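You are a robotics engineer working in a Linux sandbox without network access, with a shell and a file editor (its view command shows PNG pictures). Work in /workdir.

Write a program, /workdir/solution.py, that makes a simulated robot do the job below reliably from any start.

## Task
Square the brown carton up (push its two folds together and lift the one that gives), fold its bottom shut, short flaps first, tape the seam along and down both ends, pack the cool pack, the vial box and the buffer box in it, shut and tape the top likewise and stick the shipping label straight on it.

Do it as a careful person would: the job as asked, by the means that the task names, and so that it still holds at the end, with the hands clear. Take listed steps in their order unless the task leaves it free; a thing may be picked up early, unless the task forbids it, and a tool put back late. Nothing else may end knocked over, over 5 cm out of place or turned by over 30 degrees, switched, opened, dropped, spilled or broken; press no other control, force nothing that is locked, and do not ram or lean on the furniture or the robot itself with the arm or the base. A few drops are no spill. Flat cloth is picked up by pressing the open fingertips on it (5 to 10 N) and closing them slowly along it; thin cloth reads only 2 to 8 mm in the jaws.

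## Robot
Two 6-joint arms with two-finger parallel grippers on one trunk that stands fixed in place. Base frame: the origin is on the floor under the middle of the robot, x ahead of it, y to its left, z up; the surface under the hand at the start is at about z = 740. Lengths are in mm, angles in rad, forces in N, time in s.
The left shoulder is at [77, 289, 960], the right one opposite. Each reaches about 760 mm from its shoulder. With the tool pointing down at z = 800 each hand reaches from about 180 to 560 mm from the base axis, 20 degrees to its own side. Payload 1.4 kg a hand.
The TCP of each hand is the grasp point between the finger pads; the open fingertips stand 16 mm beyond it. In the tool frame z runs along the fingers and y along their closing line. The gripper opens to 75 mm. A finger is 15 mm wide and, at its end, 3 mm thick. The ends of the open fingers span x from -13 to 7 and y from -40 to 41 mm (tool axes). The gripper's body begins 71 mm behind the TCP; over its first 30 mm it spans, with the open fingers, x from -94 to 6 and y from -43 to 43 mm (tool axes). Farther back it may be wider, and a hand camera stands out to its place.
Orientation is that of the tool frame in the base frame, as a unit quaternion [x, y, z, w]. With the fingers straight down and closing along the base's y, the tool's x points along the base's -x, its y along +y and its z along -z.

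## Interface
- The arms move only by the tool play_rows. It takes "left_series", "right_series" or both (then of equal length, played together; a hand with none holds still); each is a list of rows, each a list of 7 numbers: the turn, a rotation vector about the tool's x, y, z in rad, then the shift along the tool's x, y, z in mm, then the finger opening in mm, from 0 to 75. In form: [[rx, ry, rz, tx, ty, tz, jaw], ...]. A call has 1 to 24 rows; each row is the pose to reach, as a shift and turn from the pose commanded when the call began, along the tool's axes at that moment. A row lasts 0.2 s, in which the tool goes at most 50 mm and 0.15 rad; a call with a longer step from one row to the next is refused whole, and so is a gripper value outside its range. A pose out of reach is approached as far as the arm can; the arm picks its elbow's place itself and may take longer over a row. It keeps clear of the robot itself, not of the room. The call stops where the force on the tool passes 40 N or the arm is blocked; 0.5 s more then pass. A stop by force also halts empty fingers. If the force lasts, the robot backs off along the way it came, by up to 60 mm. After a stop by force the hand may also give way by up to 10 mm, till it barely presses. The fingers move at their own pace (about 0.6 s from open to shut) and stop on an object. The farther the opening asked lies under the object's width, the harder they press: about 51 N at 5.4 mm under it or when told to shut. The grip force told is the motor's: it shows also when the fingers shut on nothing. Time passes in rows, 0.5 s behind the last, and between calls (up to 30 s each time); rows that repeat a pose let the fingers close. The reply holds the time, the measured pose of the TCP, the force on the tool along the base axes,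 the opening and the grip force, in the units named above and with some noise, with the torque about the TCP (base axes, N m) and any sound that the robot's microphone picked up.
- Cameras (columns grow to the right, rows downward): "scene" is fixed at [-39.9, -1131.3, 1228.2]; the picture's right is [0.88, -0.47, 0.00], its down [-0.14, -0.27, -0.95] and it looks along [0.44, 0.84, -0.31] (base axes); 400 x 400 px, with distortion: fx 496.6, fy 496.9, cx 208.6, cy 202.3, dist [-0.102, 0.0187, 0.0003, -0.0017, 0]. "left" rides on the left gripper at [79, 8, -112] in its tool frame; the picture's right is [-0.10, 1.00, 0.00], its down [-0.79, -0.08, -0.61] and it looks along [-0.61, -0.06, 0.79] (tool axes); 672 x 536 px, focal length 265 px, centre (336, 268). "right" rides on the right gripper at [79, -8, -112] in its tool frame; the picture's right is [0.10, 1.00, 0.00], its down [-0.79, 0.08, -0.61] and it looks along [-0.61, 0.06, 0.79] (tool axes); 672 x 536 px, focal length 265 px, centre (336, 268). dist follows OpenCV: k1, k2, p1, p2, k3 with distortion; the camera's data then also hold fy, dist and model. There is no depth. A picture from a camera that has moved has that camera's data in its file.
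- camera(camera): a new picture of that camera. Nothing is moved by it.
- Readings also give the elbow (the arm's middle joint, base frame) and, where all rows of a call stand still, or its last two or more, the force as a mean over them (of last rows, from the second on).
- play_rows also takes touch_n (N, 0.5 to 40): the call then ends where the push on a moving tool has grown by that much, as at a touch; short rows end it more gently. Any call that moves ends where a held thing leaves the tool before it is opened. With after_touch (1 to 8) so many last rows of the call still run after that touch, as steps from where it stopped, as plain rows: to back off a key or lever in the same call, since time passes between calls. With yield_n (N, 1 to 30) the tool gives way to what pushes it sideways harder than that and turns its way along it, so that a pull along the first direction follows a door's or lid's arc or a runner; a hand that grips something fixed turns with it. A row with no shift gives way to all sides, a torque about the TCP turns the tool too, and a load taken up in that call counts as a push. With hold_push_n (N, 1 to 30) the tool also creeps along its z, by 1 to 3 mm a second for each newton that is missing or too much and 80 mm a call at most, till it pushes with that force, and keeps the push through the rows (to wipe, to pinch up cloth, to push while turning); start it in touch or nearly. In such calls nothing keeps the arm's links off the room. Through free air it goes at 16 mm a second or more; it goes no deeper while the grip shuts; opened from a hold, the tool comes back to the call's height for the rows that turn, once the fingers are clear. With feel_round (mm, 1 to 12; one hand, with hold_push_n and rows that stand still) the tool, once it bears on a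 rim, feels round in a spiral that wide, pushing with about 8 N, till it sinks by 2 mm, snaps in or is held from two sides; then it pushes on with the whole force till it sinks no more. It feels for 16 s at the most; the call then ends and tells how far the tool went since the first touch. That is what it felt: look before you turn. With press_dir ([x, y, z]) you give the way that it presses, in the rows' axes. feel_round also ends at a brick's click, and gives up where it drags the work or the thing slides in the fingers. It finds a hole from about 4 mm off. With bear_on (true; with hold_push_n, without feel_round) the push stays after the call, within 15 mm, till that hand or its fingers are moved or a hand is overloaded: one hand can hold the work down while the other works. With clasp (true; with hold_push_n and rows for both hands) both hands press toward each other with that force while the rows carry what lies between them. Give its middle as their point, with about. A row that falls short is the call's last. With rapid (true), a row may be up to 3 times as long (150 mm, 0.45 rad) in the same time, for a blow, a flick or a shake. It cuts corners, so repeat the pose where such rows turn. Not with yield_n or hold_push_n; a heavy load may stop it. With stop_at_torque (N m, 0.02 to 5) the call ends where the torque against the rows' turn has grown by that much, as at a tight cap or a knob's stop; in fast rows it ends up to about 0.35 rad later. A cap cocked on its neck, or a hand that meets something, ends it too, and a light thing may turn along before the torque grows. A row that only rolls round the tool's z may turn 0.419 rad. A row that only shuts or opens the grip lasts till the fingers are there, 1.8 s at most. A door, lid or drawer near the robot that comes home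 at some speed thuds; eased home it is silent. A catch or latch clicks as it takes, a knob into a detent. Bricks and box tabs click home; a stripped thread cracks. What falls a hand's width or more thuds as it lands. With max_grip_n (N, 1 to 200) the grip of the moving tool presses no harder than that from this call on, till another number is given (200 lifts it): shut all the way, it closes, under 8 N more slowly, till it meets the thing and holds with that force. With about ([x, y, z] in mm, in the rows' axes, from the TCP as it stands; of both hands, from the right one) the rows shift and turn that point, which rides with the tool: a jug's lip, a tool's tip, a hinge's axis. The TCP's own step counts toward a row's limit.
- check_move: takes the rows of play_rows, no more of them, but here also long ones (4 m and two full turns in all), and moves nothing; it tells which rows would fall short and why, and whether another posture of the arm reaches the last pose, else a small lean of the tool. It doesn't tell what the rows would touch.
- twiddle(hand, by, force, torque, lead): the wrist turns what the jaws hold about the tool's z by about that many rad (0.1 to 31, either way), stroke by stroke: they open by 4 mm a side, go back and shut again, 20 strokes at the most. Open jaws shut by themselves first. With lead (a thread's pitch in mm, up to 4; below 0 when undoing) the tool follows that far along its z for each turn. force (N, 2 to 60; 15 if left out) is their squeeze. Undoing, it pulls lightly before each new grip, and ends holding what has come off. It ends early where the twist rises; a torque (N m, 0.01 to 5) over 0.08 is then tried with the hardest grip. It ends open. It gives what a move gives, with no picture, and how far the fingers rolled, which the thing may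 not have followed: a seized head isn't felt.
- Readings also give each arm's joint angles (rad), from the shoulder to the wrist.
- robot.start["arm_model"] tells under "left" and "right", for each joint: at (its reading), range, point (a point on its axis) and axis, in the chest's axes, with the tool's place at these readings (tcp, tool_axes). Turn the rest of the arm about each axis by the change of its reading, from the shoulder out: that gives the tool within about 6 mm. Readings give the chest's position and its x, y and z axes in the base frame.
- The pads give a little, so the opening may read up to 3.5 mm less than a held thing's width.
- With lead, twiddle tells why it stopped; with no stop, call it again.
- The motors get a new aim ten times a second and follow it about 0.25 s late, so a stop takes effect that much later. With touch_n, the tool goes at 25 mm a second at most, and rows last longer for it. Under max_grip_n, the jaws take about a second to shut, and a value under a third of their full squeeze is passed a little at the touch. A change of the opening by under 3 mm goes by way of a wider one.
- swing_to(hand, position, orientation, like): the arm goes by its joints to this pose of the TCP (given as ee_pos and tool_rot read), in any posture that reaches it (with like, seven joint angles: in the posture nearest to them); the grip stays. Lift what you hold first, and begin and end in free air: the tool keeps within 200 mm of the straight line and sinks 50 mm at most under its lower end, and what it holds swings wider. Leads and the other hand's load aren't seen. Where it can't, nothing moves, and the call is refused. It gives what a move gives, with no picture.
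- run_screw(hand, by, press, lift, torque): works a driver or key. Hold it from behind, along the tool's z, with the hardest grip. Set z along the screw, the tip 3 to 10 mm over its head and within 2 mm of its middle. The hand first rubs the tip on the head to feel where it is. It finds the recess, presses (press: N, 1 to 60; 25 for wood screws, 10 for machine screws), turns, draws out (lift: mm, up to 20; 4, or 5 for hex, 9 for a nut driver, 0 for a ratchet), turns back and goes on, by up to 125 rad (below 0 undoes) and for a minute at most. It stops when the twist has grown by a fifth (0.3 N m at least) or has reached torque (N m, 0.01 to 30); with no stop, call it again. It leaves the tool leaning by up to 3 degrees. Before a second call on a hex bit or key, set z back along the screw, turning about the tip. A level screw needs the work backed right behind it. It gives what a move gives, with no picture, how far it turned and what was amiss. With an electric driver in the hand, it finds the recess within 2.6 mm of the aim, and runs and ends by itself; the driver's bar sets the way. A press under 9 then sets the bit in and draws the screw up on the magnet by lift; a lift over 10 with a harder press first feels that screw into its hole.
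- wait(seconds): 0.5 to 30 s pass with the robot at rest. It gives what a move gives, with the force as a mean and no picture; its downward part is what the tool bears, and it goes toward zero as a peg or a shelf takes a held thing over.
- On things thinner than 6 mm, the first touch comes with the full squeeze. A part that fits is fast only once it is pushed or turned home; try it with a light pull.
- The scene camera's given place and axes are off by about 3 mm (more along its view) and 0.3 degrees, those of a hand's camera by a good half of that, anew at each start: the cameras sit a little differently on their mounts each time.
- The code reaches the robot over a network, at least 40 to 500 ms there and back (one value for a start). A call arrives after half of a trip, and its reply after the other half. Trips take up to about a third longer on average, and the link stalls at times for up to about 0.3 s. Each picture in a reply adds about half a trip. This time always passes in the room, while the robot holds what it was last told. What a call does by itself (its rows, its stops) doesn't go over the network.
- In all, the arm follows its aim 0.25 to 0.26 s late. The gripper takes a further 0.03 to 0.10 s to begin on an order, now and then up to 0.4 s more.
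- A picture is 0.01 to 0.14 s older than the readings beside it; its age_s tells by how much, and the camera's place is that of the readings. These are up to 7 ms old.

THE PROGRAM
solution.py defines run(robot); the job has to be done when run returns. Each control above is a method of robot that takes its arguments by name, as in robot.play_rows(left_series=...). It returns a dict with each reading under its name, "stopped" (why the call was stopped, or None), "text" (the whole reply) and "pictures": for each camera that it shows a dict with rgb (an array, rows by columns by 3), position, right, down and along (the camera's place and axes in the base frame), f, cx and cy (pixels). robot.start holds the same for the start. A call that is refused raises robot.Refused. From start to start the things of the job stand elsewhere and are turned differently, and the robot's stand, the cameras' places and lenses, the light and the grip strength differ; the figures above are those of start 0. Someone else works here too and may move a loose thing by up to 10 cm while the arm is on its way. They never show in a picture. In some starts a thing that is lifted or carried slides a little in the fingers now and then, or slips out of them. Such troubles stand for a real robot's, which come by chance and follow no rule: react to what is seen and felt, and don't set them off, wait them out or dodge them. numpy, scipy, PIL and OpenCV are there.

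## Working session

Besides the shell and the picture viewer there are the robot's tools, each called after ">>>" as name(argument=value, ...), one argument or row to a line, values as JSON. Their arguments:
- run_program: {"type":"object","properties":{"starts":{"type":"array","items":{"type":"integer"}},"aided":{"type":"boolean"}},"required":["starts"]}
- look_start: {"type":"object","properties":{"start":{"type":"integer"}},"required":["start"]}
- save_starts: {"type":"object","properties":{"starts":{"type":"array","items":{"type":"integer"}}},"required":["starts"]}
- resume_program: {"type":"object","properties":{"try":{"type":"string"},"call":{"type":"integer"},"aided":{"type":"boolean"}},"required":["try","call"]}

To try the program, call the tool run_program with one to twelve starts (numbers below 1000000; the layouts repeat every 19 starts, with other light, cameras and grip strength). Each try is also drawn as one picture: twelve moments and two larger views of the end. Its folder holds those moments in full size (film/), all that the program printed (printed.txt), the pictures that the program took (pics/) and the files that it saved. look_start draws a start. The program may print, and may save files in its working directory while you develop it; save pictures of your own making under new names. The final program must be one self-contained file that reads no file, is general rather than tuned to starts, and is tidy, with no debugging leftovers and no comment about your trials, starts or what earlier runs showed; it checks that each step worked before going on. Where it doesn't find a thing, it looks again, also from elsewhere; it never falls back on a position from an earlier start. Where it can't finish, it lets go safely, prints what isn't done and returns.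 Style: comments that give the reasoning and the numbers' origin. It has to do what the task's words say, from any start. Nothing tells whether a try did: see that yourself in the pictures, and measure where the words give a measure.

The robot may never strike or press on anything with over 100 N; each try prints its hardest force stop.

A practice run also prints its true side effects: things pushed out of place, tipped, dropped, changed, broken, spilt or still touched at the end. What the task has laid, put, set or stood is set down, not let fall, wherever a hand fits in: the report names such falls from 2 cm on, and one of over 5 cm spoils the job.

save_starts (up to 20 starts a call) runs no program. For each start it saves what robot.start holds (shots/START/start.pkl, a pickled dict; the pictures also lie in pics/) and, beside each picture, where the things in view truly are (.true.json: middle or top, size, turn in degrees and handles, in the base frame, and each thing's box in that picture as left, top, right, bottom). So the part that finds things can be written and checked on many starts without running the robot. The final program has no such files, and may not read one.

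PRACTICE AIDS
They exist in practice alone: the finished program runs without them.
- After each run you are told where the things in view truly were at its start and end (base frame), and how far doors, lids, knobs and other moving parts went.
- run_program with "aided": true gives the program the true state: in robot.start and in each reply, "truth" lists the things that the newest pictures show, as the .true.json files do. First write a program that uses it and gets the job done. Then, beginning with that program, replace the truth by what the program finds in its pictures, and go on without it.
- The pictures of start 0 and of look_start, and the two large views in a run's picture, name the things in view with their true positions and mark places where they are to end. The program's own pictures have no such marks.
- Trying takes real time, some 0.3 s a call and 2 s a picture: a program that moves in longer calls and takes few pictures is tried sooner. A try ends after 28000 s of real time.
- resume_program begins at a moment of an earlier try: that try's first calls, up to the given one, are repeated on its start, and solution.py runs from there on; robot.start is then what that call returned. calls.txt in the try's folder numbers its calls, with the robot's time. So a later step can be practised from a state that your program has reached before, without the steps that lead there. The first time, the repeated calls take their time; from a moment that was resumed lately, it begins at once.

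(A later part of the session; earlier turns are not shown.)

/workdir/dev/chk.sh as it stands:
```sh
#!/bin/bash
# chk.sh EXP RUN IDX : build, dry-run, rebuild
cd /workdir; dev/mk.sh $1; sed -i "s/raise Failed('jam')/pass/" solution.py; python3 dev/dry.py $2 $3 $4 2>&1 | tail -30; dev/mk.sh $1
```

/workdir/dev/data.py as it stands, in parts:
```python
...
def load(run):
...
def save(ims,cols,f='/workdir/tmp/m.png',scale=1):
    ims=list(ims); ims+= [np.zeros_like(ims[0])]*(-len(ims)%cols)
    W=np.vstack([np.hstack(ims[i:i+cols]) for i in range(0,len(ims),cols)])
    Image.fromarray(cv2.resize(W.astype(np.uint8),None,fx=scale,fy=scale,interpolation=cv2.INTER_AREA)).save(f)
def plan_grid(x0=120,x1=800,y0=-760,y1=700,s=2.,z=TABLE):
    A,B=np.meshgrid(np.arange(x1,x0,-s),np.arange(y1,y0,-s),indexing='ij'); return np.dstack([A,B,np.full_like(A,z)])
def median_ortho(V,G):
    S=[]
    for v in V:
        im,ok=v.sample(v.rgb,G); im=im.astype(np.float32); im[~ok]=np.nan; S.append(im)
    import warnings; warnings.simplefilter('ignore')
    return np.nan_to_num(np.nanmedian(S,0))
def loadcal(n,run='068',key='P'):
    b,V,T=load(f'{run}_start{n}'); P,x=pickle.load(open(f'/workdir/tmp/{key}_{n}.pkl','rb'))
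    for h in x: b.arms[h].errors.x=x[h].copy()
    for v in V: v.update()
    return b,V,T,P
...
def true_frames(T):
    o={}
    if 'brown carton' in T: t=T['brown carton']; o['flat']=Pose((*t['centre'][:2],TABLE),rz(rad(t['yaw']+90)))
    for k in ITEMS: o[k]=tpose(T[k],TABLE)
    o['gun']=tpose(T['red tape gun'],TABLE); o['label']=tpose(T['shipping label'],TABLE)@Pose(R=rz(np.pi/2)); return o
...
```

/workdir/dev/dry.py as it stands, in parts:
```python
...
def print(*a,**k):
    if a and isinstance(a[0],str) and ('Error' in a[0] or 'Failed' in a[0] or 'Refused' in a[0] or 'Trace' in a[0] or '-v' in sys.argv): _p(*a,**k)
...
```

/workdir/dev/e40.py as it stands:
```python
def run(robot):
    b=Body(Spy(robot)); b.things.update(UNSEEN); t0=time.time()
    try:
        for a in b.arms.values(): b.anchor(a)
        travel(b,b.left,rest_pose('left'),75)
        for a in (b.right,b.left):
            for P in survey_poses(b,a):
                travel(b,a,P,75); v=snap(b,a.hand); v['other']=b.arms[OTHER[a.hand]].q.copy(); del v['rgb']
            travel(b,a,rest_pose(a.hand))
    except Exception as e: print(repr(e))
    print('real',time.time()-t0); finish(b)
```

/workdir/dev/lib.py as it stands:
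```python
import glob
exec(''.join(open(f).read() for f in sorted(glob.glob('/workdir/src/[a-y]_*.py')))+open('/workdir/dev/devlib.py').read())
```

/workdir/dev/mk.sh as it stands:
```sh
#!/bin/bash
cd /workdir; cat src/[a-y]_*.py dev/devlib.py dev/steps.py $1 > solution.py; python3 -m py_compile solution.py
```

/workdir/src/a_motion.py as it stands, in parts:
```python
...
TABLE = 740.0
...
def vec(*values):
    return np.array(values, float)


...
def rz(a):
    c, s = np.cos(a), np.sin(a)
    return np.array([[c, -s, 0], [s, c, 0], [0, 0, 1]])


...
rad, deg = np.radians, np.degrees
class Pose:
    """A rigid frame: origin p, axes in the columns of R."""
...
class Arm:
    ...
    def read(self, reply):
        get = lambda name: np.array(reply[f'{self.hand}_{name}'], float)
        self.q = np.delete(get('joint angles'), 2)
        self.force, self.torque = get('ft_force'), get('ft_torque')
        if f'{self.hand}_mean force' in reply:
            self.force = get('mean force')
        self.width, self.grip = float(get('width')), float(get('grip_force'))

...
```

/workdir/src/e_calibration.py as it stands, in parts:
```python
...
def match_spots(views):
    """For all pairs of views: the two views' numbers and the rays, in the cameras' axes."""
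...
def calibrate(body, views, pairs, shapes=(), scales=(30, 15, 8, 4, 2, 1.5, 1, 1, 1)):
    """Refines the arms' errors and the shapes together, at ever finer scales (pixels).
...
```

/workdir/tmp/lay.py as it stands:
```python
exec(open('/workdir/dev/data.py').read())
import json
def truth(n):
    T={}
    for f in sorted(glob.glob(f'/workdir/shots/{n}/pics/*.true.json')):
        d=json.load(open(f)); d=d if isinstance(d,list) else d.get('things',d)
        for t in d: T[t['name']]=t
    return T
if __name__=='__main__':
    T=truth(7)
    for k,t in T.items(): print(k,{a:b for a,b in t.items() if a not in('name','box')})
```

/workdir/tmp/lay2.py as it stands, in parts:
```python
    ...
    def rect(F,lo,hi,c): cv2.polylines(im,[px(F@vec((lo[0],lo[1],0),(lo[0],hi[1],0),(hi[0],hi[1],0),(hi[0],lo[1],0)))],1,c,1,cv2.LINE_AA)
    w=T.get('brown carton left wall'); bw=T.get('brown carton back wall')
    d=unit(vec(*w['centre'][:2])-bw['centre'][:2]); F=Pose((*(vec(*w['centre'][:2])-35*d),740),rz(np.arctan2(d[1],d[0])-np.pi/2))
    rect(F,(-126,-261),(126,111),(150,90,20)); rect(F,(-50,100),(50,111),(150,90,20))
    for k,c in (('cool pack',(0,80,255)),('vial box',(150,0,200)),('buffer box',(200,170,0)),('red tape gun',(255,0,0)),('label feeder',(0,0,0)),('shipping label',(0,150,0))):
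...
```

View /workdir/tmp/m.png

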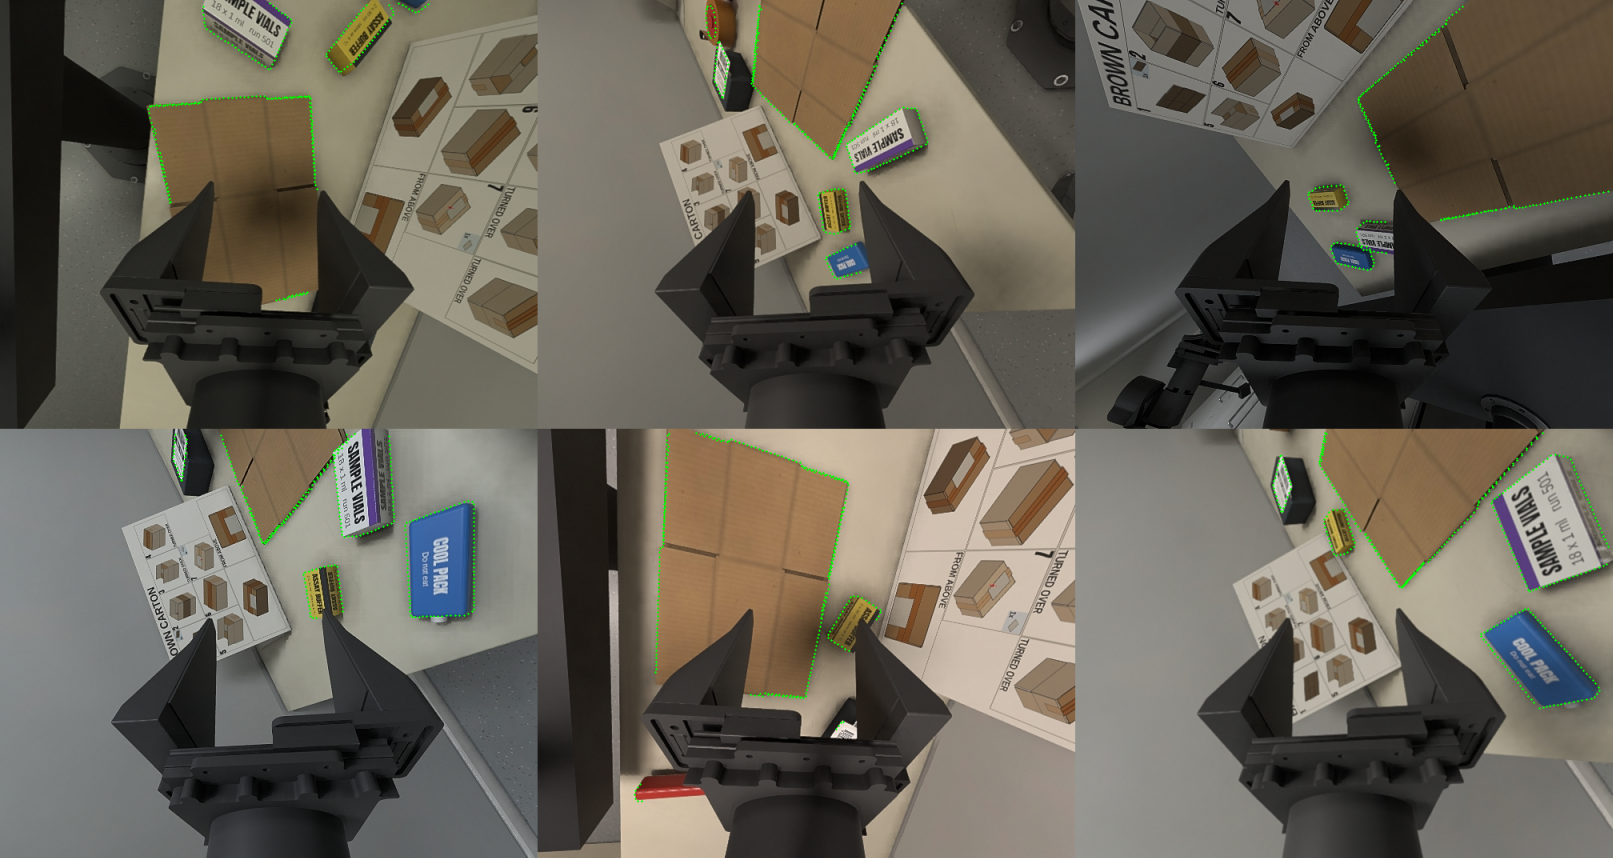

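```bash
cd /workdir; python3 - <<'E'
s=open('tmp/lay2.py').read()
a=s.index("    w=T.get("); b=s.index("    rect(F,(-126")
s=s[:a]+"    F=flat_truth(T)\n"+s[b:]
open('tmp/lay2.py','w').write(s)
s=open('dev/data.py').read()
s=s.replace("    if 'brown carton' in T: t=T['brown carton']; o['flat']=Pose((*t['centre'][:2],TABLE),rz(rad(t['yaw']+90)))\n","    o['flat']=flat_truth(T)\n")
s+='''
def flat_truth(T):
    if 'brown carton' in T: t=T['brown carton']; return Pose((*t['centre'][:2],TABLE),rz(rad(t['yaw']+90)))
    for k,off in (('left',35),('back',-150),('right',-185)):
        w=T.get(f'brown carton {k} wall')
        if w: Q=rz(np.arctan2(-w['axis'][1],-w['axis'][0])); return Pose(vec(*w['centre'][:2],TABLE)-Q@(0,off,0),Q)
'''
open('dev/data.py','w').write(s)
E
python3 tmp/lay2.py
```

```text
(no output)
```

View /workdir/tmp/m.png

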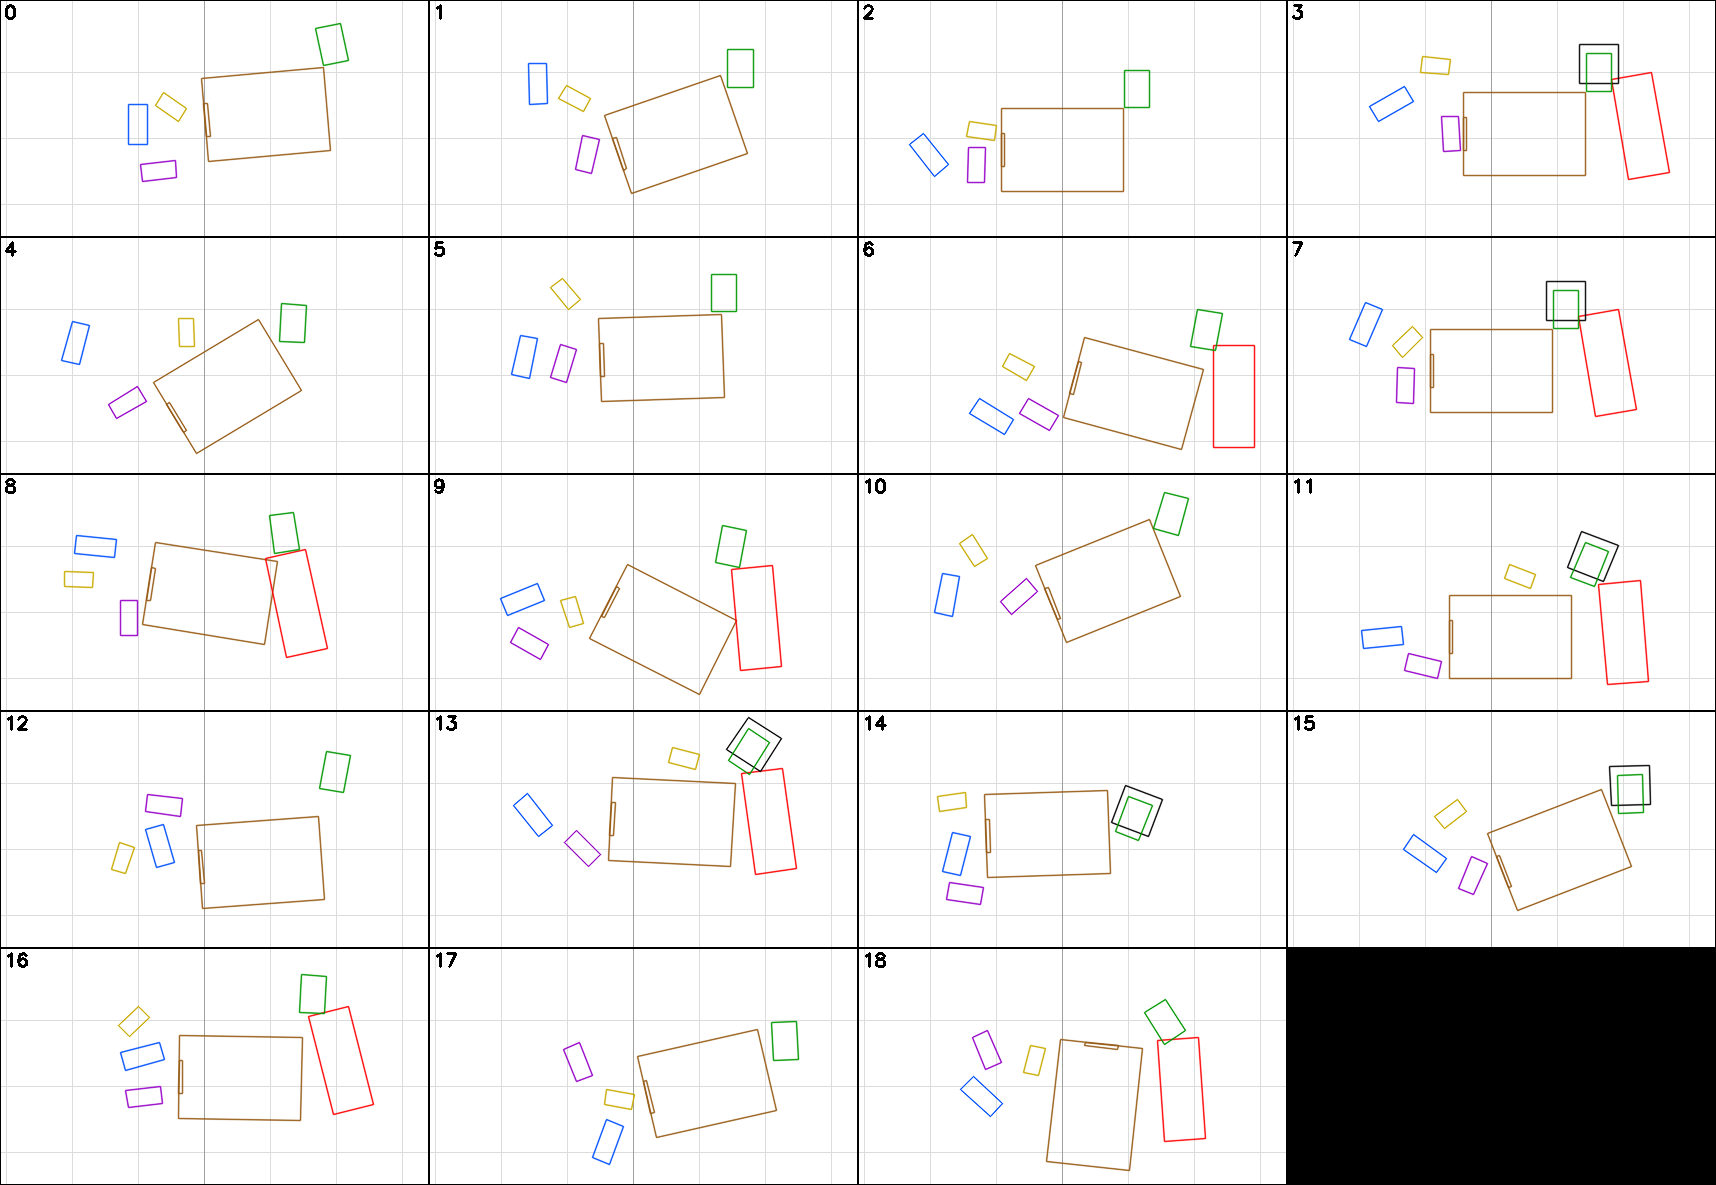

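```bash
cd /workdir; dev/chk.sh dev/e40.py 068_start1 0
```

```text
dry ok, t=113
```

>>> run_program(
  starts=[0,2,3,4,5,7,8],
  aided=true,
)

```text
start 0: the program ran to its end; ended at 156 s after 72 calls; force stops 0; side effects: none; picture: runs/069_start0/film.png
truly, at the start (base frame, mm): brown carton middle [466.0, -112.0, 742.0], turned -85.0 degrees; cool pack middle [443.0, 202.0, 752.0], turned 0.0 degrees; brown carton inside top [422.0, -116.0, 818.0], turned -85.0 degrees; vial box middle [301.0, 139.0, 760.0], turned 96.0 degrees; buffer box middle [496.0, 102.0, 758.0], turned -125.0 degrees; shipping label middle [686.0, -386.0, 815.0], turned -78.0 degrees; brown carton front bottom flap middle [377.0, -119.0, 742.0], turned to 0.0 degrees (shut 90.0, open 0.0); brown carton left bottom flap middle [379.0, -84.0, 748.0], turned to 0.0 degrees (shut 90.0, open 0.0); brown carton back bottom flap middle [389.0, -269.0, 751.0], turned to 0.0 degrees (shut 90.0, open 0.0); brown carton left wall middle [463.0, -77.0, 748.0], turned to 2.0 degrees (shut 90.0, open 0.0); brown carton right bottom flap middle [396.0, -303.0, 744.0], turned to -0.0 degrees (shut 90.0, open 0.0); brown carton back wall middle [478.0, -262.0, 751.0], turned to 178.0 degrees (shut 90.0, open 0.0); brown carton right wall middle [481.0, -297.0, 744.0], turned to 2.0 degrees (shut 90.0, open 0.0); brown carton left top flap middle [548.0, -70.0, 748.0], turned to 0.0 degrees (shut 90.0, open 0.0); brown carton front top flap middle [555.0, -105.0, 742.0], turned to 0.0 degrees (shut 90.0, open 0.0); brown carton back top flap middle [566.0, -254.0, 751.0], turned to 0.0 degrees (shut 90.0, open 0.0)
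truly, at the end (base frame, mm): cool pack middle [443.0, 202.0, 752.0], turned 0.0 degrees; brown carton inside top [422.0, -116.0, 818.0], turned -85.0 degrees; vial box middle [301.0, 139.0, 760.0], turned 96.0 degrees; buffer box middle [496.0, 102.0, 758.0], turned -125.0 degrees; shipping label middle [686.0, -386.0, 815.0], turned -78.0 degrees; red tape gun middle [443.0, -504.0, 769.0], turned 11.0 degrees; brown carton right bottom flap middle [396.0, -303.0, 744.0], turned to -0.0 degrees (shut 90.0, open 0.0); brown carton back bottom flap middle [389.0, -269.0, 751.0], turned to 0.0 degrees (shut 90.0, open 0.0); brown carton right wall middle [481.0, -297.0, 744.0], turned to 2.0 degrees (shut 90.0, open 0.0); brown carton back wall middle [478.0, -262.0, 751.0], turned to 178.0 degrees (shut 90.0, open 0.0); brown carton right top flap middle [565.0, -290.0, 744.0], turned to -0.0 degrees (shut 90.0, open 0.0); brown carton back top flap middle [566.0, -254.0, 751.0], turned to 0.0 degrees (shut 90.0, open 0.0); brown carton front bottom flap middle [377.0, -119.0, 742.0], turned to 0.0 degrees (shut 90.0, open 0.0); brown carton left bottom flap middle [379.0, -84.0, 748.0], turned to 0.0 degrees (shut 90.0, open 0.0); brown carton left wall middle [463.0, -77.0, 748.0], turned to 2.0 degrees (shut 90.0, open 0.0)
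truly, parts that move: brown carton front bottom flap turns from 90 (shut) to 0 (open) degrees: 0 at the start, 0 to 0 on the way, 0 at the end; brown carton left bottom flap turns from 90 (shut) to 0 (open) degrees: 0 at the start, 0 to 0 on the way, 0 at the end; brown carton back bottom flap turns from 90 (shut) to 0 (open) degrees: 0 at the start, 0 to 0 on the way, 0 at the end; brown carton left wall turns from 90 (shut) to 0 (open) degrees: 2 at the start, 2 to 2 on the way, 2 at the end; brown carton right bottom flap turns from 90 (shut) to 0 (open) degrees: -0 at the start, -0 to -0 on the way, -0 at the end; brown carton back wall turns from 90 (shut) to 0 (open) degrees: 178 at the start, 178 to 178 on the way, 178 at the end; brown carton right wall turns from 90 (shut) to 0 (open) degrees: 2 at the start, 2 to 2 on the way, 2 at the end; brown carton left top flap turns from 90 (shut) to 0 (open) degrees: 0 at the start, 0 to 0 on the way, 0 at the end
real 189.33365869522095
last call 72

start 2: the program ran to its end; ended at 162 s after 72 calls; force stops 0; side effects: none; picture: runs/069_start2/film.png
truly, at the start (base frame, mm): brown carton middle [365.0, 75.0, 742.0], turned -90.0 degrees; cool pack middle [351.0, 405.0, 752.0], turned 39.0 degrees; brown carton inside top [320.0, 75.0, 818.0], turned -90.0 degrees; vial box middle [320.0, 260.0, 760.0], turned -2.0 degrees; buffer box middle [423.0, 245.0, 758.0], turned -100.0 degrees; shipping label middle [550.0, -225.0, 815.0], turned -90.0 degrees; brown carton back bottom flap middle [276.0, -75.0, 751.0], turned to 0.0 degrees (shut 90.0, open 0.0); brown carton right bottom flap middle [280.0, -110.0, 744.0], turned to -0.0 degrees (shut 90.0, open 0.0); brown carton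 front bottom flap middle [276.0, 75.0, 742.0], turned to 0.0 degrees (shut 90.0, open 0.0); brown carton back wall middle [365.0, -75.0, 751.0], turned to 178.0 degrees (shut 90.0, open 0.0); brown carton left bottom flap middle [280.0, 110.0, 748.0], turned to 0.0 degrees (shut 90.0, open 0.0); brown carton right wall middle [365.0, -110.0, 744.0], turned to 2.0 degrees (shut 90.0, open 0.0); brown carton left wall middle [365.0, 110.0, 748.0], turned to 2.0 degrees (shut 90.0, open 0.0); brown carton back top flap middle [454.0, -75.0, 751.0], turned to 0.0 degrees (shut 90.0, open 0.0); brown carton front top flap middle [454.0, 75.0, 742.0], turned to 0.0 degrees (shut 90.0, open 0.0); brown carton left top flap middle [450.0, 110.0, 748.0], turned to 0.0 degrees (shut 90.0, open 0.0)
truly, at the end (base frame, mm): cool pack middle [351.0, 405.0, 752.0], turned 39.0 degrees; brown carton inside top [320.0, 75.0, 818.0], turned -90.0 degrees; vial box middle [320.0, 260.0, 760.0], turned -2.0 degrees; buffer box middle [423.0, 245.0, 758.0], turned -100.0 degrees; shipping label middle [550.0, -225.0, 815.0], turned -90.0 degrees; red tape gun middle [389.0, -351.0, 769.0], turned 10.0 degrees; rotor bucket middle [525.0, -650.0, 784.0], turned -95.0 degrees; brown carton left wall middle [365.0, 110.0, 748.0], turned to 2.0 degrees (shut 90.0, open 0.0); brown carton left bottom flap middle [280.0, 110.0, 748.0], turned to 0.0 degrees (shut 90.0, open 0.0); label feeder middle [576.0, -225.0, 777.0], turned -90.0 degrees; brown carton left top flap middle [450.0, 110.0, 748.0], turned to 0.0 degrees (shut 90.0, open 0.0); brown carton right wall middle [365.0, -110.0, 744.0], turned to 2.0 degrees (shut 90.0, open 0.0); brown carton right bottom flap middle [280.0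, -110.0, 744.0], turned to -0.0 degrees (shut 90.0, open 0.0); rotor bucket middle [525.0, -733.0, 784.0], turned -90.0 degrees; brown carton front bottom flap middle [276.0, 75.0, 742.0], turned to 0.0 degrees (shut 90.0, open 0.0); brown carton right top flap middle [450.0, -110.0, 744.0], turned to -0.0 degrees (shut 90.0, open 0.0)
truly, parts that move: brown carton back bottom flap turns from 90 (shut) to 0 (open) degrees: 0 at the start, 0 to 0 on the way, 0 at the end; brown carton right bottom flap turns from 90 (shut) to 0 (open) degrees: -0 at the start, -0 to -0 on the way, -0 at the end; brown carton front bottom flap turns from 90 (shut) to 0 (open) degrees: 0 at the start, 0 to 0 on the way, 0 at the end; brown carton back wall turns from 90 (shut) to 0 (open) degrees: 178 at the start, 178 to 178 on the way, 178 at the end; brown carton left bottom flap turns from 90 (shut) to 0 (open) degrees: 0 at the start, 0 to 0 on the way, 0 at the end; brown carton right wall turns from 90 (shut) to 0 (open) degrees: 2 at the start, 2 to 2 on the way, 2 at the end; brown carton left wall turns from 90 (shut) to 0 (open) degrees: 2 at the start, 2 to 2 on the way, 2 at the end; brown carton back top flap turns from 90 (shut) to 0 (open) degrees: 0 at the start, 0 to 0 on the way, 0 at the end
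real 193.40074348449707
last call 72

start 3: the program ran to its end; ended at 130 s after 72 calls; force stops 0; side effects: none; picture: runs/069_start3/film.png
truly, at the start (base frame, mm): brown carton middle [415.0, -25.0, 742.0], turned -90.0 degrees; cool pack middle [505.0, 304.0, 752.0], turned -60.0 degrees; brown carton inside top [370.0, -25.0, 818.0], turned -90.0 degrees; vial box middle [415.0, 123.0, 760.0], turned 2.0 degrees; buffer box middle [621.0, 170.0, 758.0], turned -95.0 degrees; shipping label middle [600.0, -325.0, 815.0], turned -90.0 degrees; brown carton back bottom flap middle [326.0, -175.0, 751.0], turned to 0.0 degrees (shut 90.0, open 0.0); brown carton front bottom flap middle [326.0, -25.0, 742.0], turned to 0.0 degrees (shut 90.0, open 0.0); brown carton back wall middle [415.0, -175.0, 751.0], turned to 178.0 degrees (shut 90.0, open 0.0); brown carton left bottom flap middle [330.0, 10.0, 748.0], turned to 0.0 degrees (shut 90.0, open 0.0); brown carton left wall middle [415.0, 10.0, 748.0], turned to 2.0 degrees (shut 90.0, open 0.0); brown carton back top flap middle [504.0, -175.0, 751.0], turned to 0.0 degrees (shut 90.0, open 0.0); brown carton front top flap middle [504.0, -25.0, 742.0], turned to 0.0 degrees (shut 90.0, open 0.0); brown carton left top flap middle [500.0, 10.0, 748.0], turned to 0.0 degrees (shut 90.0, open 0.0); red tape gun middle [439.0, -451.0, 769.0], turned 10.0 degrees; label feeder middle [626.0, -325.0, 777.0], turned -90.0 degrees
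truly, at the end (base frame, mm): cool pack middle [505.0, 304.0, 752.0], turned -60.0 degrees; brown carton inside top [370.0, -25.0, 818.0], turned -90.0 degrees; vial box middle [415.0, 123.0, 760.0], turned 2.0 degrees; buffer box middle [621.0, 170.0, 758.0], turned -95.0 degrees; shipping label middle [600.0, -325.0, 815.0], turned -90.0 degrees; red tape gun middle [439.0, -451.0, 769.0], turned 10.0 degrees; brown carton right bottom flap middle [330.0, -210.0, 744.0], turned to -0.0 degrees (shut 90.0, open 0.0); brown carton right wall middle [415.0, -210.0, 744.0], turned to 2.0 degrees (shut 90.0, open 0.0); brown carton back bottom flap middle [326.0, -175.0, 751.0], turned to 0.0 degrees (shut 90.0, open 0.0); brown carton back wall middle [415.0, -175.0, 751.0], turned to 178.0 degrees (shut 90.0, open 0.0); brown carton right top flap middle [500.0, -210.0, 744.0], turned to -0.0 degrees (shut 90.0, open 0.0); label feeder middle [626.0, -325.0, 777.0], turned -90.0 degrees; brown carton back top flap middle [504.0, -175.0, 751.0], turned to 0.0 degrees (shut 90.0, open 0.0)
truly, parts that move: brown carton back bottom flap turns from 90 (shut) to 0 (open) degrees: 0 at the start, 0 to 0 on the way, 0 at the end; brown carton front bottom flap turns from 90 (shut) to 0 (open) degrees: 0 at the start, 0 to 0 on the way, 0 at the end; brown carton back wall turns from 90 (shut) to 0 (open) degrees: 178 at the start, 178 to 178 on the way, 178 at the end; brown carton left bottom flap turns from 90 (shut) to 0 (open) degrees: 0 at the start, 0 to 0 on the way, 0 at the end; brown carton left wall turns from 90 (shut) to 0 (open) degrees: 2 at the start, 2 to 2 on the way, 2 at the end; brown carton back top flap turns from 90 (shut) to 0 (open) degrees: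 0 at the start, 0 to 0 on the way, 0 at the end; brown carton front top flap turns from 90 (shut) to 0 (open) degrees: 0 at the start, 0 to 0 on the way, 0 at the end; brown carton left top flap turns from 90 (shut) to 0 (open) degrees: 0 at the start, 0 to 0 on the way, 0 at the end
real 171.91438961029053
last call 72

start 4: the program ran to its end; ended at 127 s after 72 calls; force stops 0; side effects: none; picture: runs/069_start4/film.png
truly, at the start (base frame, mm): brown carton middle [328.0, -5.0, 742.0], turned -59.0 degrees; cool pack middle [499.0, 390.0, 752.0], turned -15.0 degrees; brown carton inside top [290.0, -29.0, 818.0], turned -59.0 degrees; vial box middle [318.0, 234.0, 760.0], turned 121.0 degrees; buffer box middle [530.0, 56.0, 758.0], turned 2.0 degrees; shipping label middle [559.0, -269.0, 815.0], turned -93.0 degrees; brown carton back bottom flap middle [330.0, -180.0, 751.0], turned to 0.0 degrees (shut 90.0, open 0.0); brown carton back wall middle [406.0, -133.0, 751.0], turned to 178.0 degrees (shut 90.0, open 0.0); brown carton front bottom flap middle [252.0, -52.0, 742.0], turned to 0.0 degrees (shut 90.0, open 0.0); brown carton right bottom flap middle [352.0, -208.0, 744.0], turned to -0.0 degrees (shut 90.0, open 0.0); brown carton left bottom flap middle [237.0, -20.0, 748.0], turned to 0.0 degrees (shut 90.0, open 0.0); brown carton right wall middle [424.0, -163.0, 744.0], turned to 2.0 degrees (shut 90.0, open 0.0); brown carton left wall middle [309.0, 25.0, 748.0], turned to 2.0 degrees (shut 90.0, open 0.0); brown carton back top flap middle [482.0, -87.0, 751.0], turned to 0.0 degrees (shut 90.0, open 0.0); brown carton left top flap middle [382.0, 69.0, 748.0], turned to 0.0 degrees (shut 90.0, open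 0.0); brown carton front top flap middle [403.0, 41.0, 742.0], turned to 0.0 degrees (shut 90.0, open 0.0)
truly, at the end (base frame, mm): brown carton middle [328.0, -5.0, 742.0], turned -59.0 degrees; cool pack middle [499.0, 390.0, 752.0], turned -15.0 degrees; brown carton inside top [290.0, -29.0, 818.0], turned -59.0 degrees; vial box middle [318.0, 234.0, 760.0], turned 121.0 degrees; buffer box middle [530.0, 56.0, 758.0], turned 2.0 degrees; shipping label middle [559.0, -269.0, 815.0], turned -93.0 degrees; red tape gun middle [459.0, -425.0, 769.0], turned -13.0 degrees; brown carton right bottom flap middle [352.0, -208.0, 744.0], turned to -0.0 degrees (shut 90.0, open 0.0); brown carton back bottom flap middle [330.0, -180.0, 751.0], turned to 0.0 degrees (shut 90.0, open 0.0); brown carton right wall middle [424.0, -163.0, 744.0], turned to 2.0 degrees (shut 90.0, open 0.0); label feeder middle [585.0, -270.0, 777.0], turned -93.0 degrees; brown carton back wall middle [406.0, -133.0, 751.0], turned to 178.0 degrees (shut 90.0, open 0.0); rotor bucket middle [525.0, -700.0, 784.0], turned -95.0 degrees; brown carton back top flap middle [482.0, -87.0, 751.0], turned to 0.0 degrees (shut 90.0, open 0.0)
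truly, parts that move: brown carton back bottom flap turns from 90 (shut) to 0 (open) degrees: 0 at the start, 0 to 0 on the way, 0 at the end; brown carton back wall turns from 90 (shut) to 0 (open) degrees: 178 at the start, 178 to 178 on the way, 178 at the end; brown carton front bottom flap turns from 90 (shut) to 0 (open) degrees: 0 at the start, 0 to 0 on the way, 0 at the end; brown carton right bottom flap turns from 90 (shut) to 0 (open) degrees: -0 at the start, -0 to -0 on the way, -0 at the end; brown carton left bottom flap turns from 90 (shut) to 0 (open) degrees: 0 at the start, 0 to 0 on the way, 0 at the end; brown carton right wall turns from 90 (shut) to 0 (open) degrees: 2 at the start, 2 to 2 on the way, 2 at the end; brown carton left wall turns from 90 (shut) to 0 (open) degrees: 2 at the start, 2 to 2 on the way, 2 at the end; brown carton back top flap turns from 90 (shut) to 0 (open) degrees: 0 at the start, 0 to 0 on the way, 0 at the end
real 169.0323920249939
last call 72

start 5: the program ran to its end; ended at 130 s after 72 calls; force stops 0; side effects: none; picture: runs/069_start5/film.png
truly, at the start (base frame, mm): brown carton middle [450.0, -10.0, 742.0], turned -88.0 degrees; cool pack middle [457.0, 330.0, 752.0], turned -12.0 degrees; brown carton inside top [405.0, -12.0, 818.0], turned -88.0 degrees; vial box middle [437.0, 212.0, 760.0], turned -17.0 degrees; buffer box middle [648.0, 206.0, 758.0], turned -141.0 degrees; shipping label middle [650.0, -275.0, 815.0], turned -90.0 degrees; brown carton back bottom flap middle [367.0, -163.0, 751.0], turned to 0.0 degrees (shut 90.0, open 0.0); brown carton front bottom flap middle [361.0, -14.0, 742.0], turned to 0.0 degrees (shut 90.0, open 0.0); brown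 carton left bottom flap middle [364.0, 22.0, 748.0], turned to 0.0 degrees (shut 90.0, open 0.0); brown carton right bottom flap middle [372.0, -198.0, 744.0], turned to -0.0 degrees (shut 90.0, open 0.0); brown carton left wall middle [449.0, 25.0, 748.0], turned to 2.0 degrees (shut 90.0, open 0.0); brown carton back wall middle [455.0, -160.0, 751.0], turned to 178.0 degrees (shut 90.0, open 0.0); brown carton right wall middle [457.0, -195.0, 744.0], turned to 2.0 degrees (shut 90.0, open 0.0); brown carton left top flap middle [534.0, 28.0, 748.0], turned to 0.0 degrees (shut 90.0, open 0.0); brown carton back top flap middle [544.0, -157.0, 751.0], turned to 0.0 degrees (shut 90.0, open 0.0); brown carton front top flap middle [539.0, -7.0, 742.0], turned to 0.0 degrees (shut 90.0, open 0.0)
truly, at the end (base frame, mm): cool pack middle [457.0, 330.0, 752.0], turned -12.0 degrees; brown carton inside top [405.0, -12.0, 818.0], turned -88.0 degrees; vial box middle [437.0, 212.0, 760.0], turned -17.0 degrees; buffer box middle [648.0, 206.0, 758.0], turned -141.0 degrees; shipping label middle [650.0, -275.0, 815.0], turned -90.0 degrees; red tape gun middle [489.0, -401.0, 769.0], turned 10.0 degrees; brown carton right bottom flap middle [372.0, -198.0, 744.0], turned to -0.0 degrees (shut 90.0, open 0.0); brown carton back bottom flap middle [367.0, -163.0, 751.0], turned to 0.0 degrees (shut 90.0, open 0.0); brown carton right wall middle [457.0, -195.0, 744.0], turned to 2.0 degrees (shut 90.0, open 0.0); brown carton back wall middle [455.0, -160.0, 751.0], turned to 178.0 degrees (shut 90.0, open 0.0); brown carton right top flap middle [542.0, -192.0, 744.0], turned to -0.0 degrees (shut 90.0, open 0.0); brown carton back top flap middle [544.0, -157.0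, 751.0], turned to 0.0 degrees (shut 90.0, open 0.0)
truly, parts that move: brown carton back bottom flap turns from 90 (shut) to 0 (open) degrees: 0 at the start, 0 to 0 on the way, 0 at the end; brown carton front bottom flap turns from 90 (shut) to 0 (open) degrees: 0 at the start, 0 to 0 on the way, 0 at the end; brown carton left bottom flap turns from 90 (shut) to 0 (open) degrees: 0 at the start, 0 to 0 on the way, 0 at the end; brown carton right bottom flap turns from 90 (shut) to 0 (open) degrees: -0 at the start, -0 to -0 on the way, -0 at the end; brown carton left wall turns from 90 (shut) to 0 (open) degrees: 2 at the start, 2 to 2 on the way, 2 at the end; brown carton back wall turns from 90 (shut) to 0 (open) degrees: 178 at the start, 178 to 178 on the way, 178 at the end; brown carton right wall turns from 90 (shut) to 0 (open) degrees: 2 at the start, 2 to 2 on the way, 2 at the end; brown carton left top flap turns from 90 (shut) to 0 (open) degrees: 0 at the start, 0 to 0 on the way, 0 at the end
real 174.53528356552124
last call 72

start 7: the program ran to its end; ended at 142 s after 72 calls; force stops 0; side effects: none; picture: runs/069_start7/film.png
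truly, at the start (base frame, mm): brown carton middle [415.0, 75.0, 742.0], turned -90.0 degrees; cool pack middle [554.0, 380.0, 752.0], turned 157.0 degrees; brown carton inside top [370.0, 75.0, 818.0], turned -90.0 degrees; vial box middle [370.0, 260.0, 760.0], turned -2.0 degrees; buffer box middle [502.0, 255.0, 758.0], turned -47.0 degrees; shipping label middle [600.0, -225.0, 815.0], turned -90.0 degrees; brown carton back bottom flap middle [326.0, -75.0, 751.0], turned to 0.0 degrees (shut 90.0, open 0.0); brown carton left bottom flap middle [330.0, 110.0, 748.0], turned to 0.0 degrees (shut 90.0, open 0.0); brown carton back wall middle [415.0, -75.0, 751.0], turned to 178.0 degrees (shut 90.0, open 0.0); brown carton front bottom flap middle [326.0, 75.0, 742.0], turned to 0.0 degrees (shut 90.0, open 0.0); brown carton left wall middle [415.0, 110.0, 748.0], turned to 2.0 degrees (shut 90.0, open 0.0); brown carton back top flap middle [504.0, -75.0, 751.0], turned to 0.0 degrees (shut 90.0, open 0.0); brown carton left top flap middle [500.0, 110.0, 748.0], turned to 0.0 degrees (shut 90.0, open 0.0); brown carton front top flap middle [504.0, 75.0, 742.0], turned to 0.0 degrees (shut 90.0, open 0.0); red tape gun middle [439.0, -351.0, 769.0], turned 10.0 degrees; label feeder middle [626.0, -225.0, 777.0], turned -90.0 degrees
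truly, at the end (base frame, mm): brown carton middle [415.0, 75.0, 742.0], turned -90.0 degrees; cool pack middle [554.0, 380.0, 752.0], turned 157.0 degrees; brown carton inside top [370.0, 75.0, 818.0], turned -90.0 degrees; vial box middle [370.0, 260.0, 760.0], turned -2.0 degrees; buffer box middle [502.0, 255.0, 758.0], turned -47.0 degrees; shipping label middle [600.0, -225.0, 815.0], turned -90.0 degrees; red tape gun middle [439.0, -351.0, 769.0], turned 10.0 degrees; brown carton right bottom flap middle [330.0, -110.0, 744.0], turned to -0.0 degrees (shut 90.0, open 0.0); brown carton left bottom flap middle [330.0, 110.0, 748.0], turned to 0.0 degrees (shut 90.0, open 0.0); brown carton right wall middle [415.0, -110.0, 744.0], turned to 2.0 degrees (shut 90.0, open 0.0); rotor bucket middle [575.0, -650.0, 784.0], turned -95.0 degrees; brown carton left wall middle [415.0, 110.0, 748.0], turned to 2.0 degrees (shut 90.0, open 0.0); brown carton back bottom flap middle [326.0, -75.0, 751.0], turned to 0.0 degrees (shut 90.0, open 0.0); label feeder middle [626.0, -225.0, 777.0], turned -90.0 degrees; brown carton back wall middle [415.0, -75.0, 751.0], turned to 178.0 degrees (shut 90.0, open 0.0); brown carton right top flap middle [500.0, -110.0, 744.0], turned to -0.0 degrees (shut 90.0, open 0.0)
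truly, parts that move: brown carton back bottom flap turns from 90 (shut) to 0 (open) degrees: 0 at the start, 0 to 0 on the way, 0 at the end; brown carton left bottom flap turns from 90 (shut) to 0 (open) degrees: 0 at the start, 0 to 0 on the way, 0 at the end; brown carton back wall turns from 90 (shut) to 0 (open) degrees: 178 at the start, 178 to 178 on the way, 178 at the end; brown carton front bottom flap turns from 90 (shut) to 0 (open) degrees: 0 at the start, 0 to 0 on the way, 0 at the end; brown carton left wall turns from 90 (shut) to 0 (open) degrees: 2 at the start, 2 to 2 on the way, 2 at the end; brown carton back top flap turns from 90 (shut) to 0 (open) degrees: 0 at the start, 0 to 0 on the way, 0 at the end; brown carton left top flap turns from 90 (shut) to 0 (open) degrees: 0 at the start, 0 to 0 on the way, 0 at the end; brown carton front top flap turns from 90 (shut) to 0 (open) degrees: 0 at the start, 0 to 0 on the way, 0 at the end
real 177.938148021698
last call 72

start 8: the program ran to its end; ended at 153 s after 72 calls; force stops 0; side effects: none; picture: runs/069_start8/film.png
truly, at the start (base frame, mm): brown carton middle [470.0, 58.0, 742.0], turned -99.0 degrees; cool pack middle [601.0, 330.0, 752.0], turned 84.0 degrees; brown carton inside top [426.0, 65.0, 818.0], turned -99.0 degrees; vial box middle [384.0, 228.0, 760.0], turned -180.0 degrees; buffer box middle [500.0, 381.0, 758.0], turned 89.0 degrees; shipping label middle [642.0, -241.0, 815.0], turned -82.0 degrees; brown carton back bottom flap middle [359.0, -76.0, 751.0], turned to 0.0 degrees (shut 90.0, open 0.0); brown carton left bottom flap middle [392.0, 106.0, 748.0], turned to 0.0 degrees (shut 90.0, open 0.0); brown carton front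 bottom flap middle [383.0, 72.0, 742.0], turned to 0.0 degrees (shut 90.0, open 0.0); brown carton left wall middle [476.0, 93.0, 748.0], turned to 2.0 degrees (shut 90.0, open 0.0); brown carton back wall middle [447.0, -90.0, 751.0], turned to 178.0 degrees (shut 90.0, open 0.0); red tape gun middle [427.0, -278.0, 769.0], turned 12.0 degrees; brown carton left top flap middle [560.0, 79.0, 748.0], turned to 0.0 degrees (shut 90.0, open 0.0); brown carton back top flap middle [535.0, -104.0, 751.0], turned to 0.0 degrees (shut 90.0, open 0.0); brown carton front top flap middle [558.0, 44.0, 742.0], turned to 0.0 degrees (shut 90.0, open 0.0); leaflet middle [752.0, 152.0, 873.0], turned -89.0 degrees
truly, at the end (base frame, mm): brown carton middle [470.0, 58.0, 742.0], turned -99.0 degrees; cool pack middle [601.0, 330.0, 752.0], turned 84.0 degrees; brown carton inside top [426.0, 65.0, 818.0], turned -99.0 degrees; vial box middle [384.0, 228.0, 760.0], turned -180.0 degrees; buffer box middle [500.0, 381.0, 758.0], turned 89.0 degrees; shipping label middle [642.0, -241.0, 815.0], turned -82.0 degrees; red tape gun middle [427.0, -278.0, 769.0], turned 12.0 degrees; brown carton right bottom flap middle [358.0, -112.0, 744.0], turned to -0.0 degrees (shut 90.0, open 0.0); brown carton right wall middle [441.0, -125.0, 744.0], turned to 2.0 degrees (shut 90.0, open 0.0); rotor bucket middle [575.0, -650.0, 784.0], turned -95.0 degrees; brown carton left bottom flap middle [392.0, 106.0, 748.0], turned to 0.0 degrees (shut 90.0, open 0.0); brown carton back bottom flap middle [359.0, -76.0, 751.0], turned to 0.0 degrees (shut 90.0, open 0.0); brown carton back wall middle [447.0, -90.0, 751.0], turned to 178.0 degrees (shut 90.0, open 0.0)
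truly, parts that move: brown carton back bottom flap turns from 90 (shut) to 0 (open) degrees: 0 at the start, 0 to 0 on the way, 0 at the end; brown carton left bottom flap turns from 90 (shut) to 0 (open) degrees: 0 at the start, 0 to 0 on the way, 0 at the end; brown carton front bottom flap turns from 90 (shut) to 0 (open) degrees: 0 at the start, 0 to 0 on the way, 0 at the end; brown carton left wall turns from 90 (shut) to 0 (open) degrees: 2 at the start, 2 to 2 on the way, 2 at the end; brown carton back wall turns from 90 (shut) to 0 (open) degrees: 178 at the start, 178 to 178 on the way, 178 at the end; brown carton left top flap turns from 90 (shut) to 0 (open) degrees: 0 at the start, 0 to 0 on the way, 0 at the end; brown carton back top flap turns from 90 (shut) to 0 (open) degrees: 0 at the start, 0 to 0 on the way, 0 at the end; brown carton front top flap turns from 90 (shut) to 0 (open) degrees: 0 at the start, 0 to 0 on the way, 0 at the end
real 183.34722185134888
last call 72
```

```bash
cd /workdir; cat >> dev/data.py <<'E'
RUNS={n:'068' for n in (1,6,11,14,18)}|{n:'069' for n in (0,2,3,4,5,7,8)}
E
sed -i "s/def loadcal(n,run='068',key='P'):/def loadcal(n,key='P'):/; s/b,V,T=load(f'{run}_start{n}'); P,x/b,V,T=load(f'{RUNS[n]}_start{n}'); P,x/" dev/data.py
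cat > tmp/t1.py <<'E'
exec(open('/workdir/dev/data.py').read())
ims=[]
for n in sorted(RUNS):
    if not os.path.exists(f'tmp/P_{n}.pkl'):
        b,V,T=load(f'{RUNS[n]}_start{n}'); t=time.time(); P=match_spots(V); t1=time.time(); m=calibrate(b,V,P); print(n,len(P),'%.2f'%m)
        pickle.dump((P,{h:a.errors.x for h,a in b.arms.items()}),open(f'tmp/P_{n}.pkl','wb'))
    b,V,T,P=loadcal(n)
    im=median_ortho(V,plan_grid(100,860,-800,660,2.7,z=742)).astype(np.uint8); im=np.clip(im*(170/np.percentile(im,92)),0,255).astype(np.uint8)
    for x in range(200,801,200):
        for y in range(-600,601,200): cv2.drawMarker(im,(int((660-y)/2.7),int((860-x)/2.7)),(0,255,0),0,6)
    cv2.putText(im,str(n),(4,20),0,.7,(255,255,0),2); ims.append(im)
save(ims,3)
E
python3 tmp/t1.py
```

```text
0 13647 0.66
2 8090 0.49
3 16113 0.60
4 10092 2.39
5 9463 0.68
7 15040 0.56
8 15473 0.52
```

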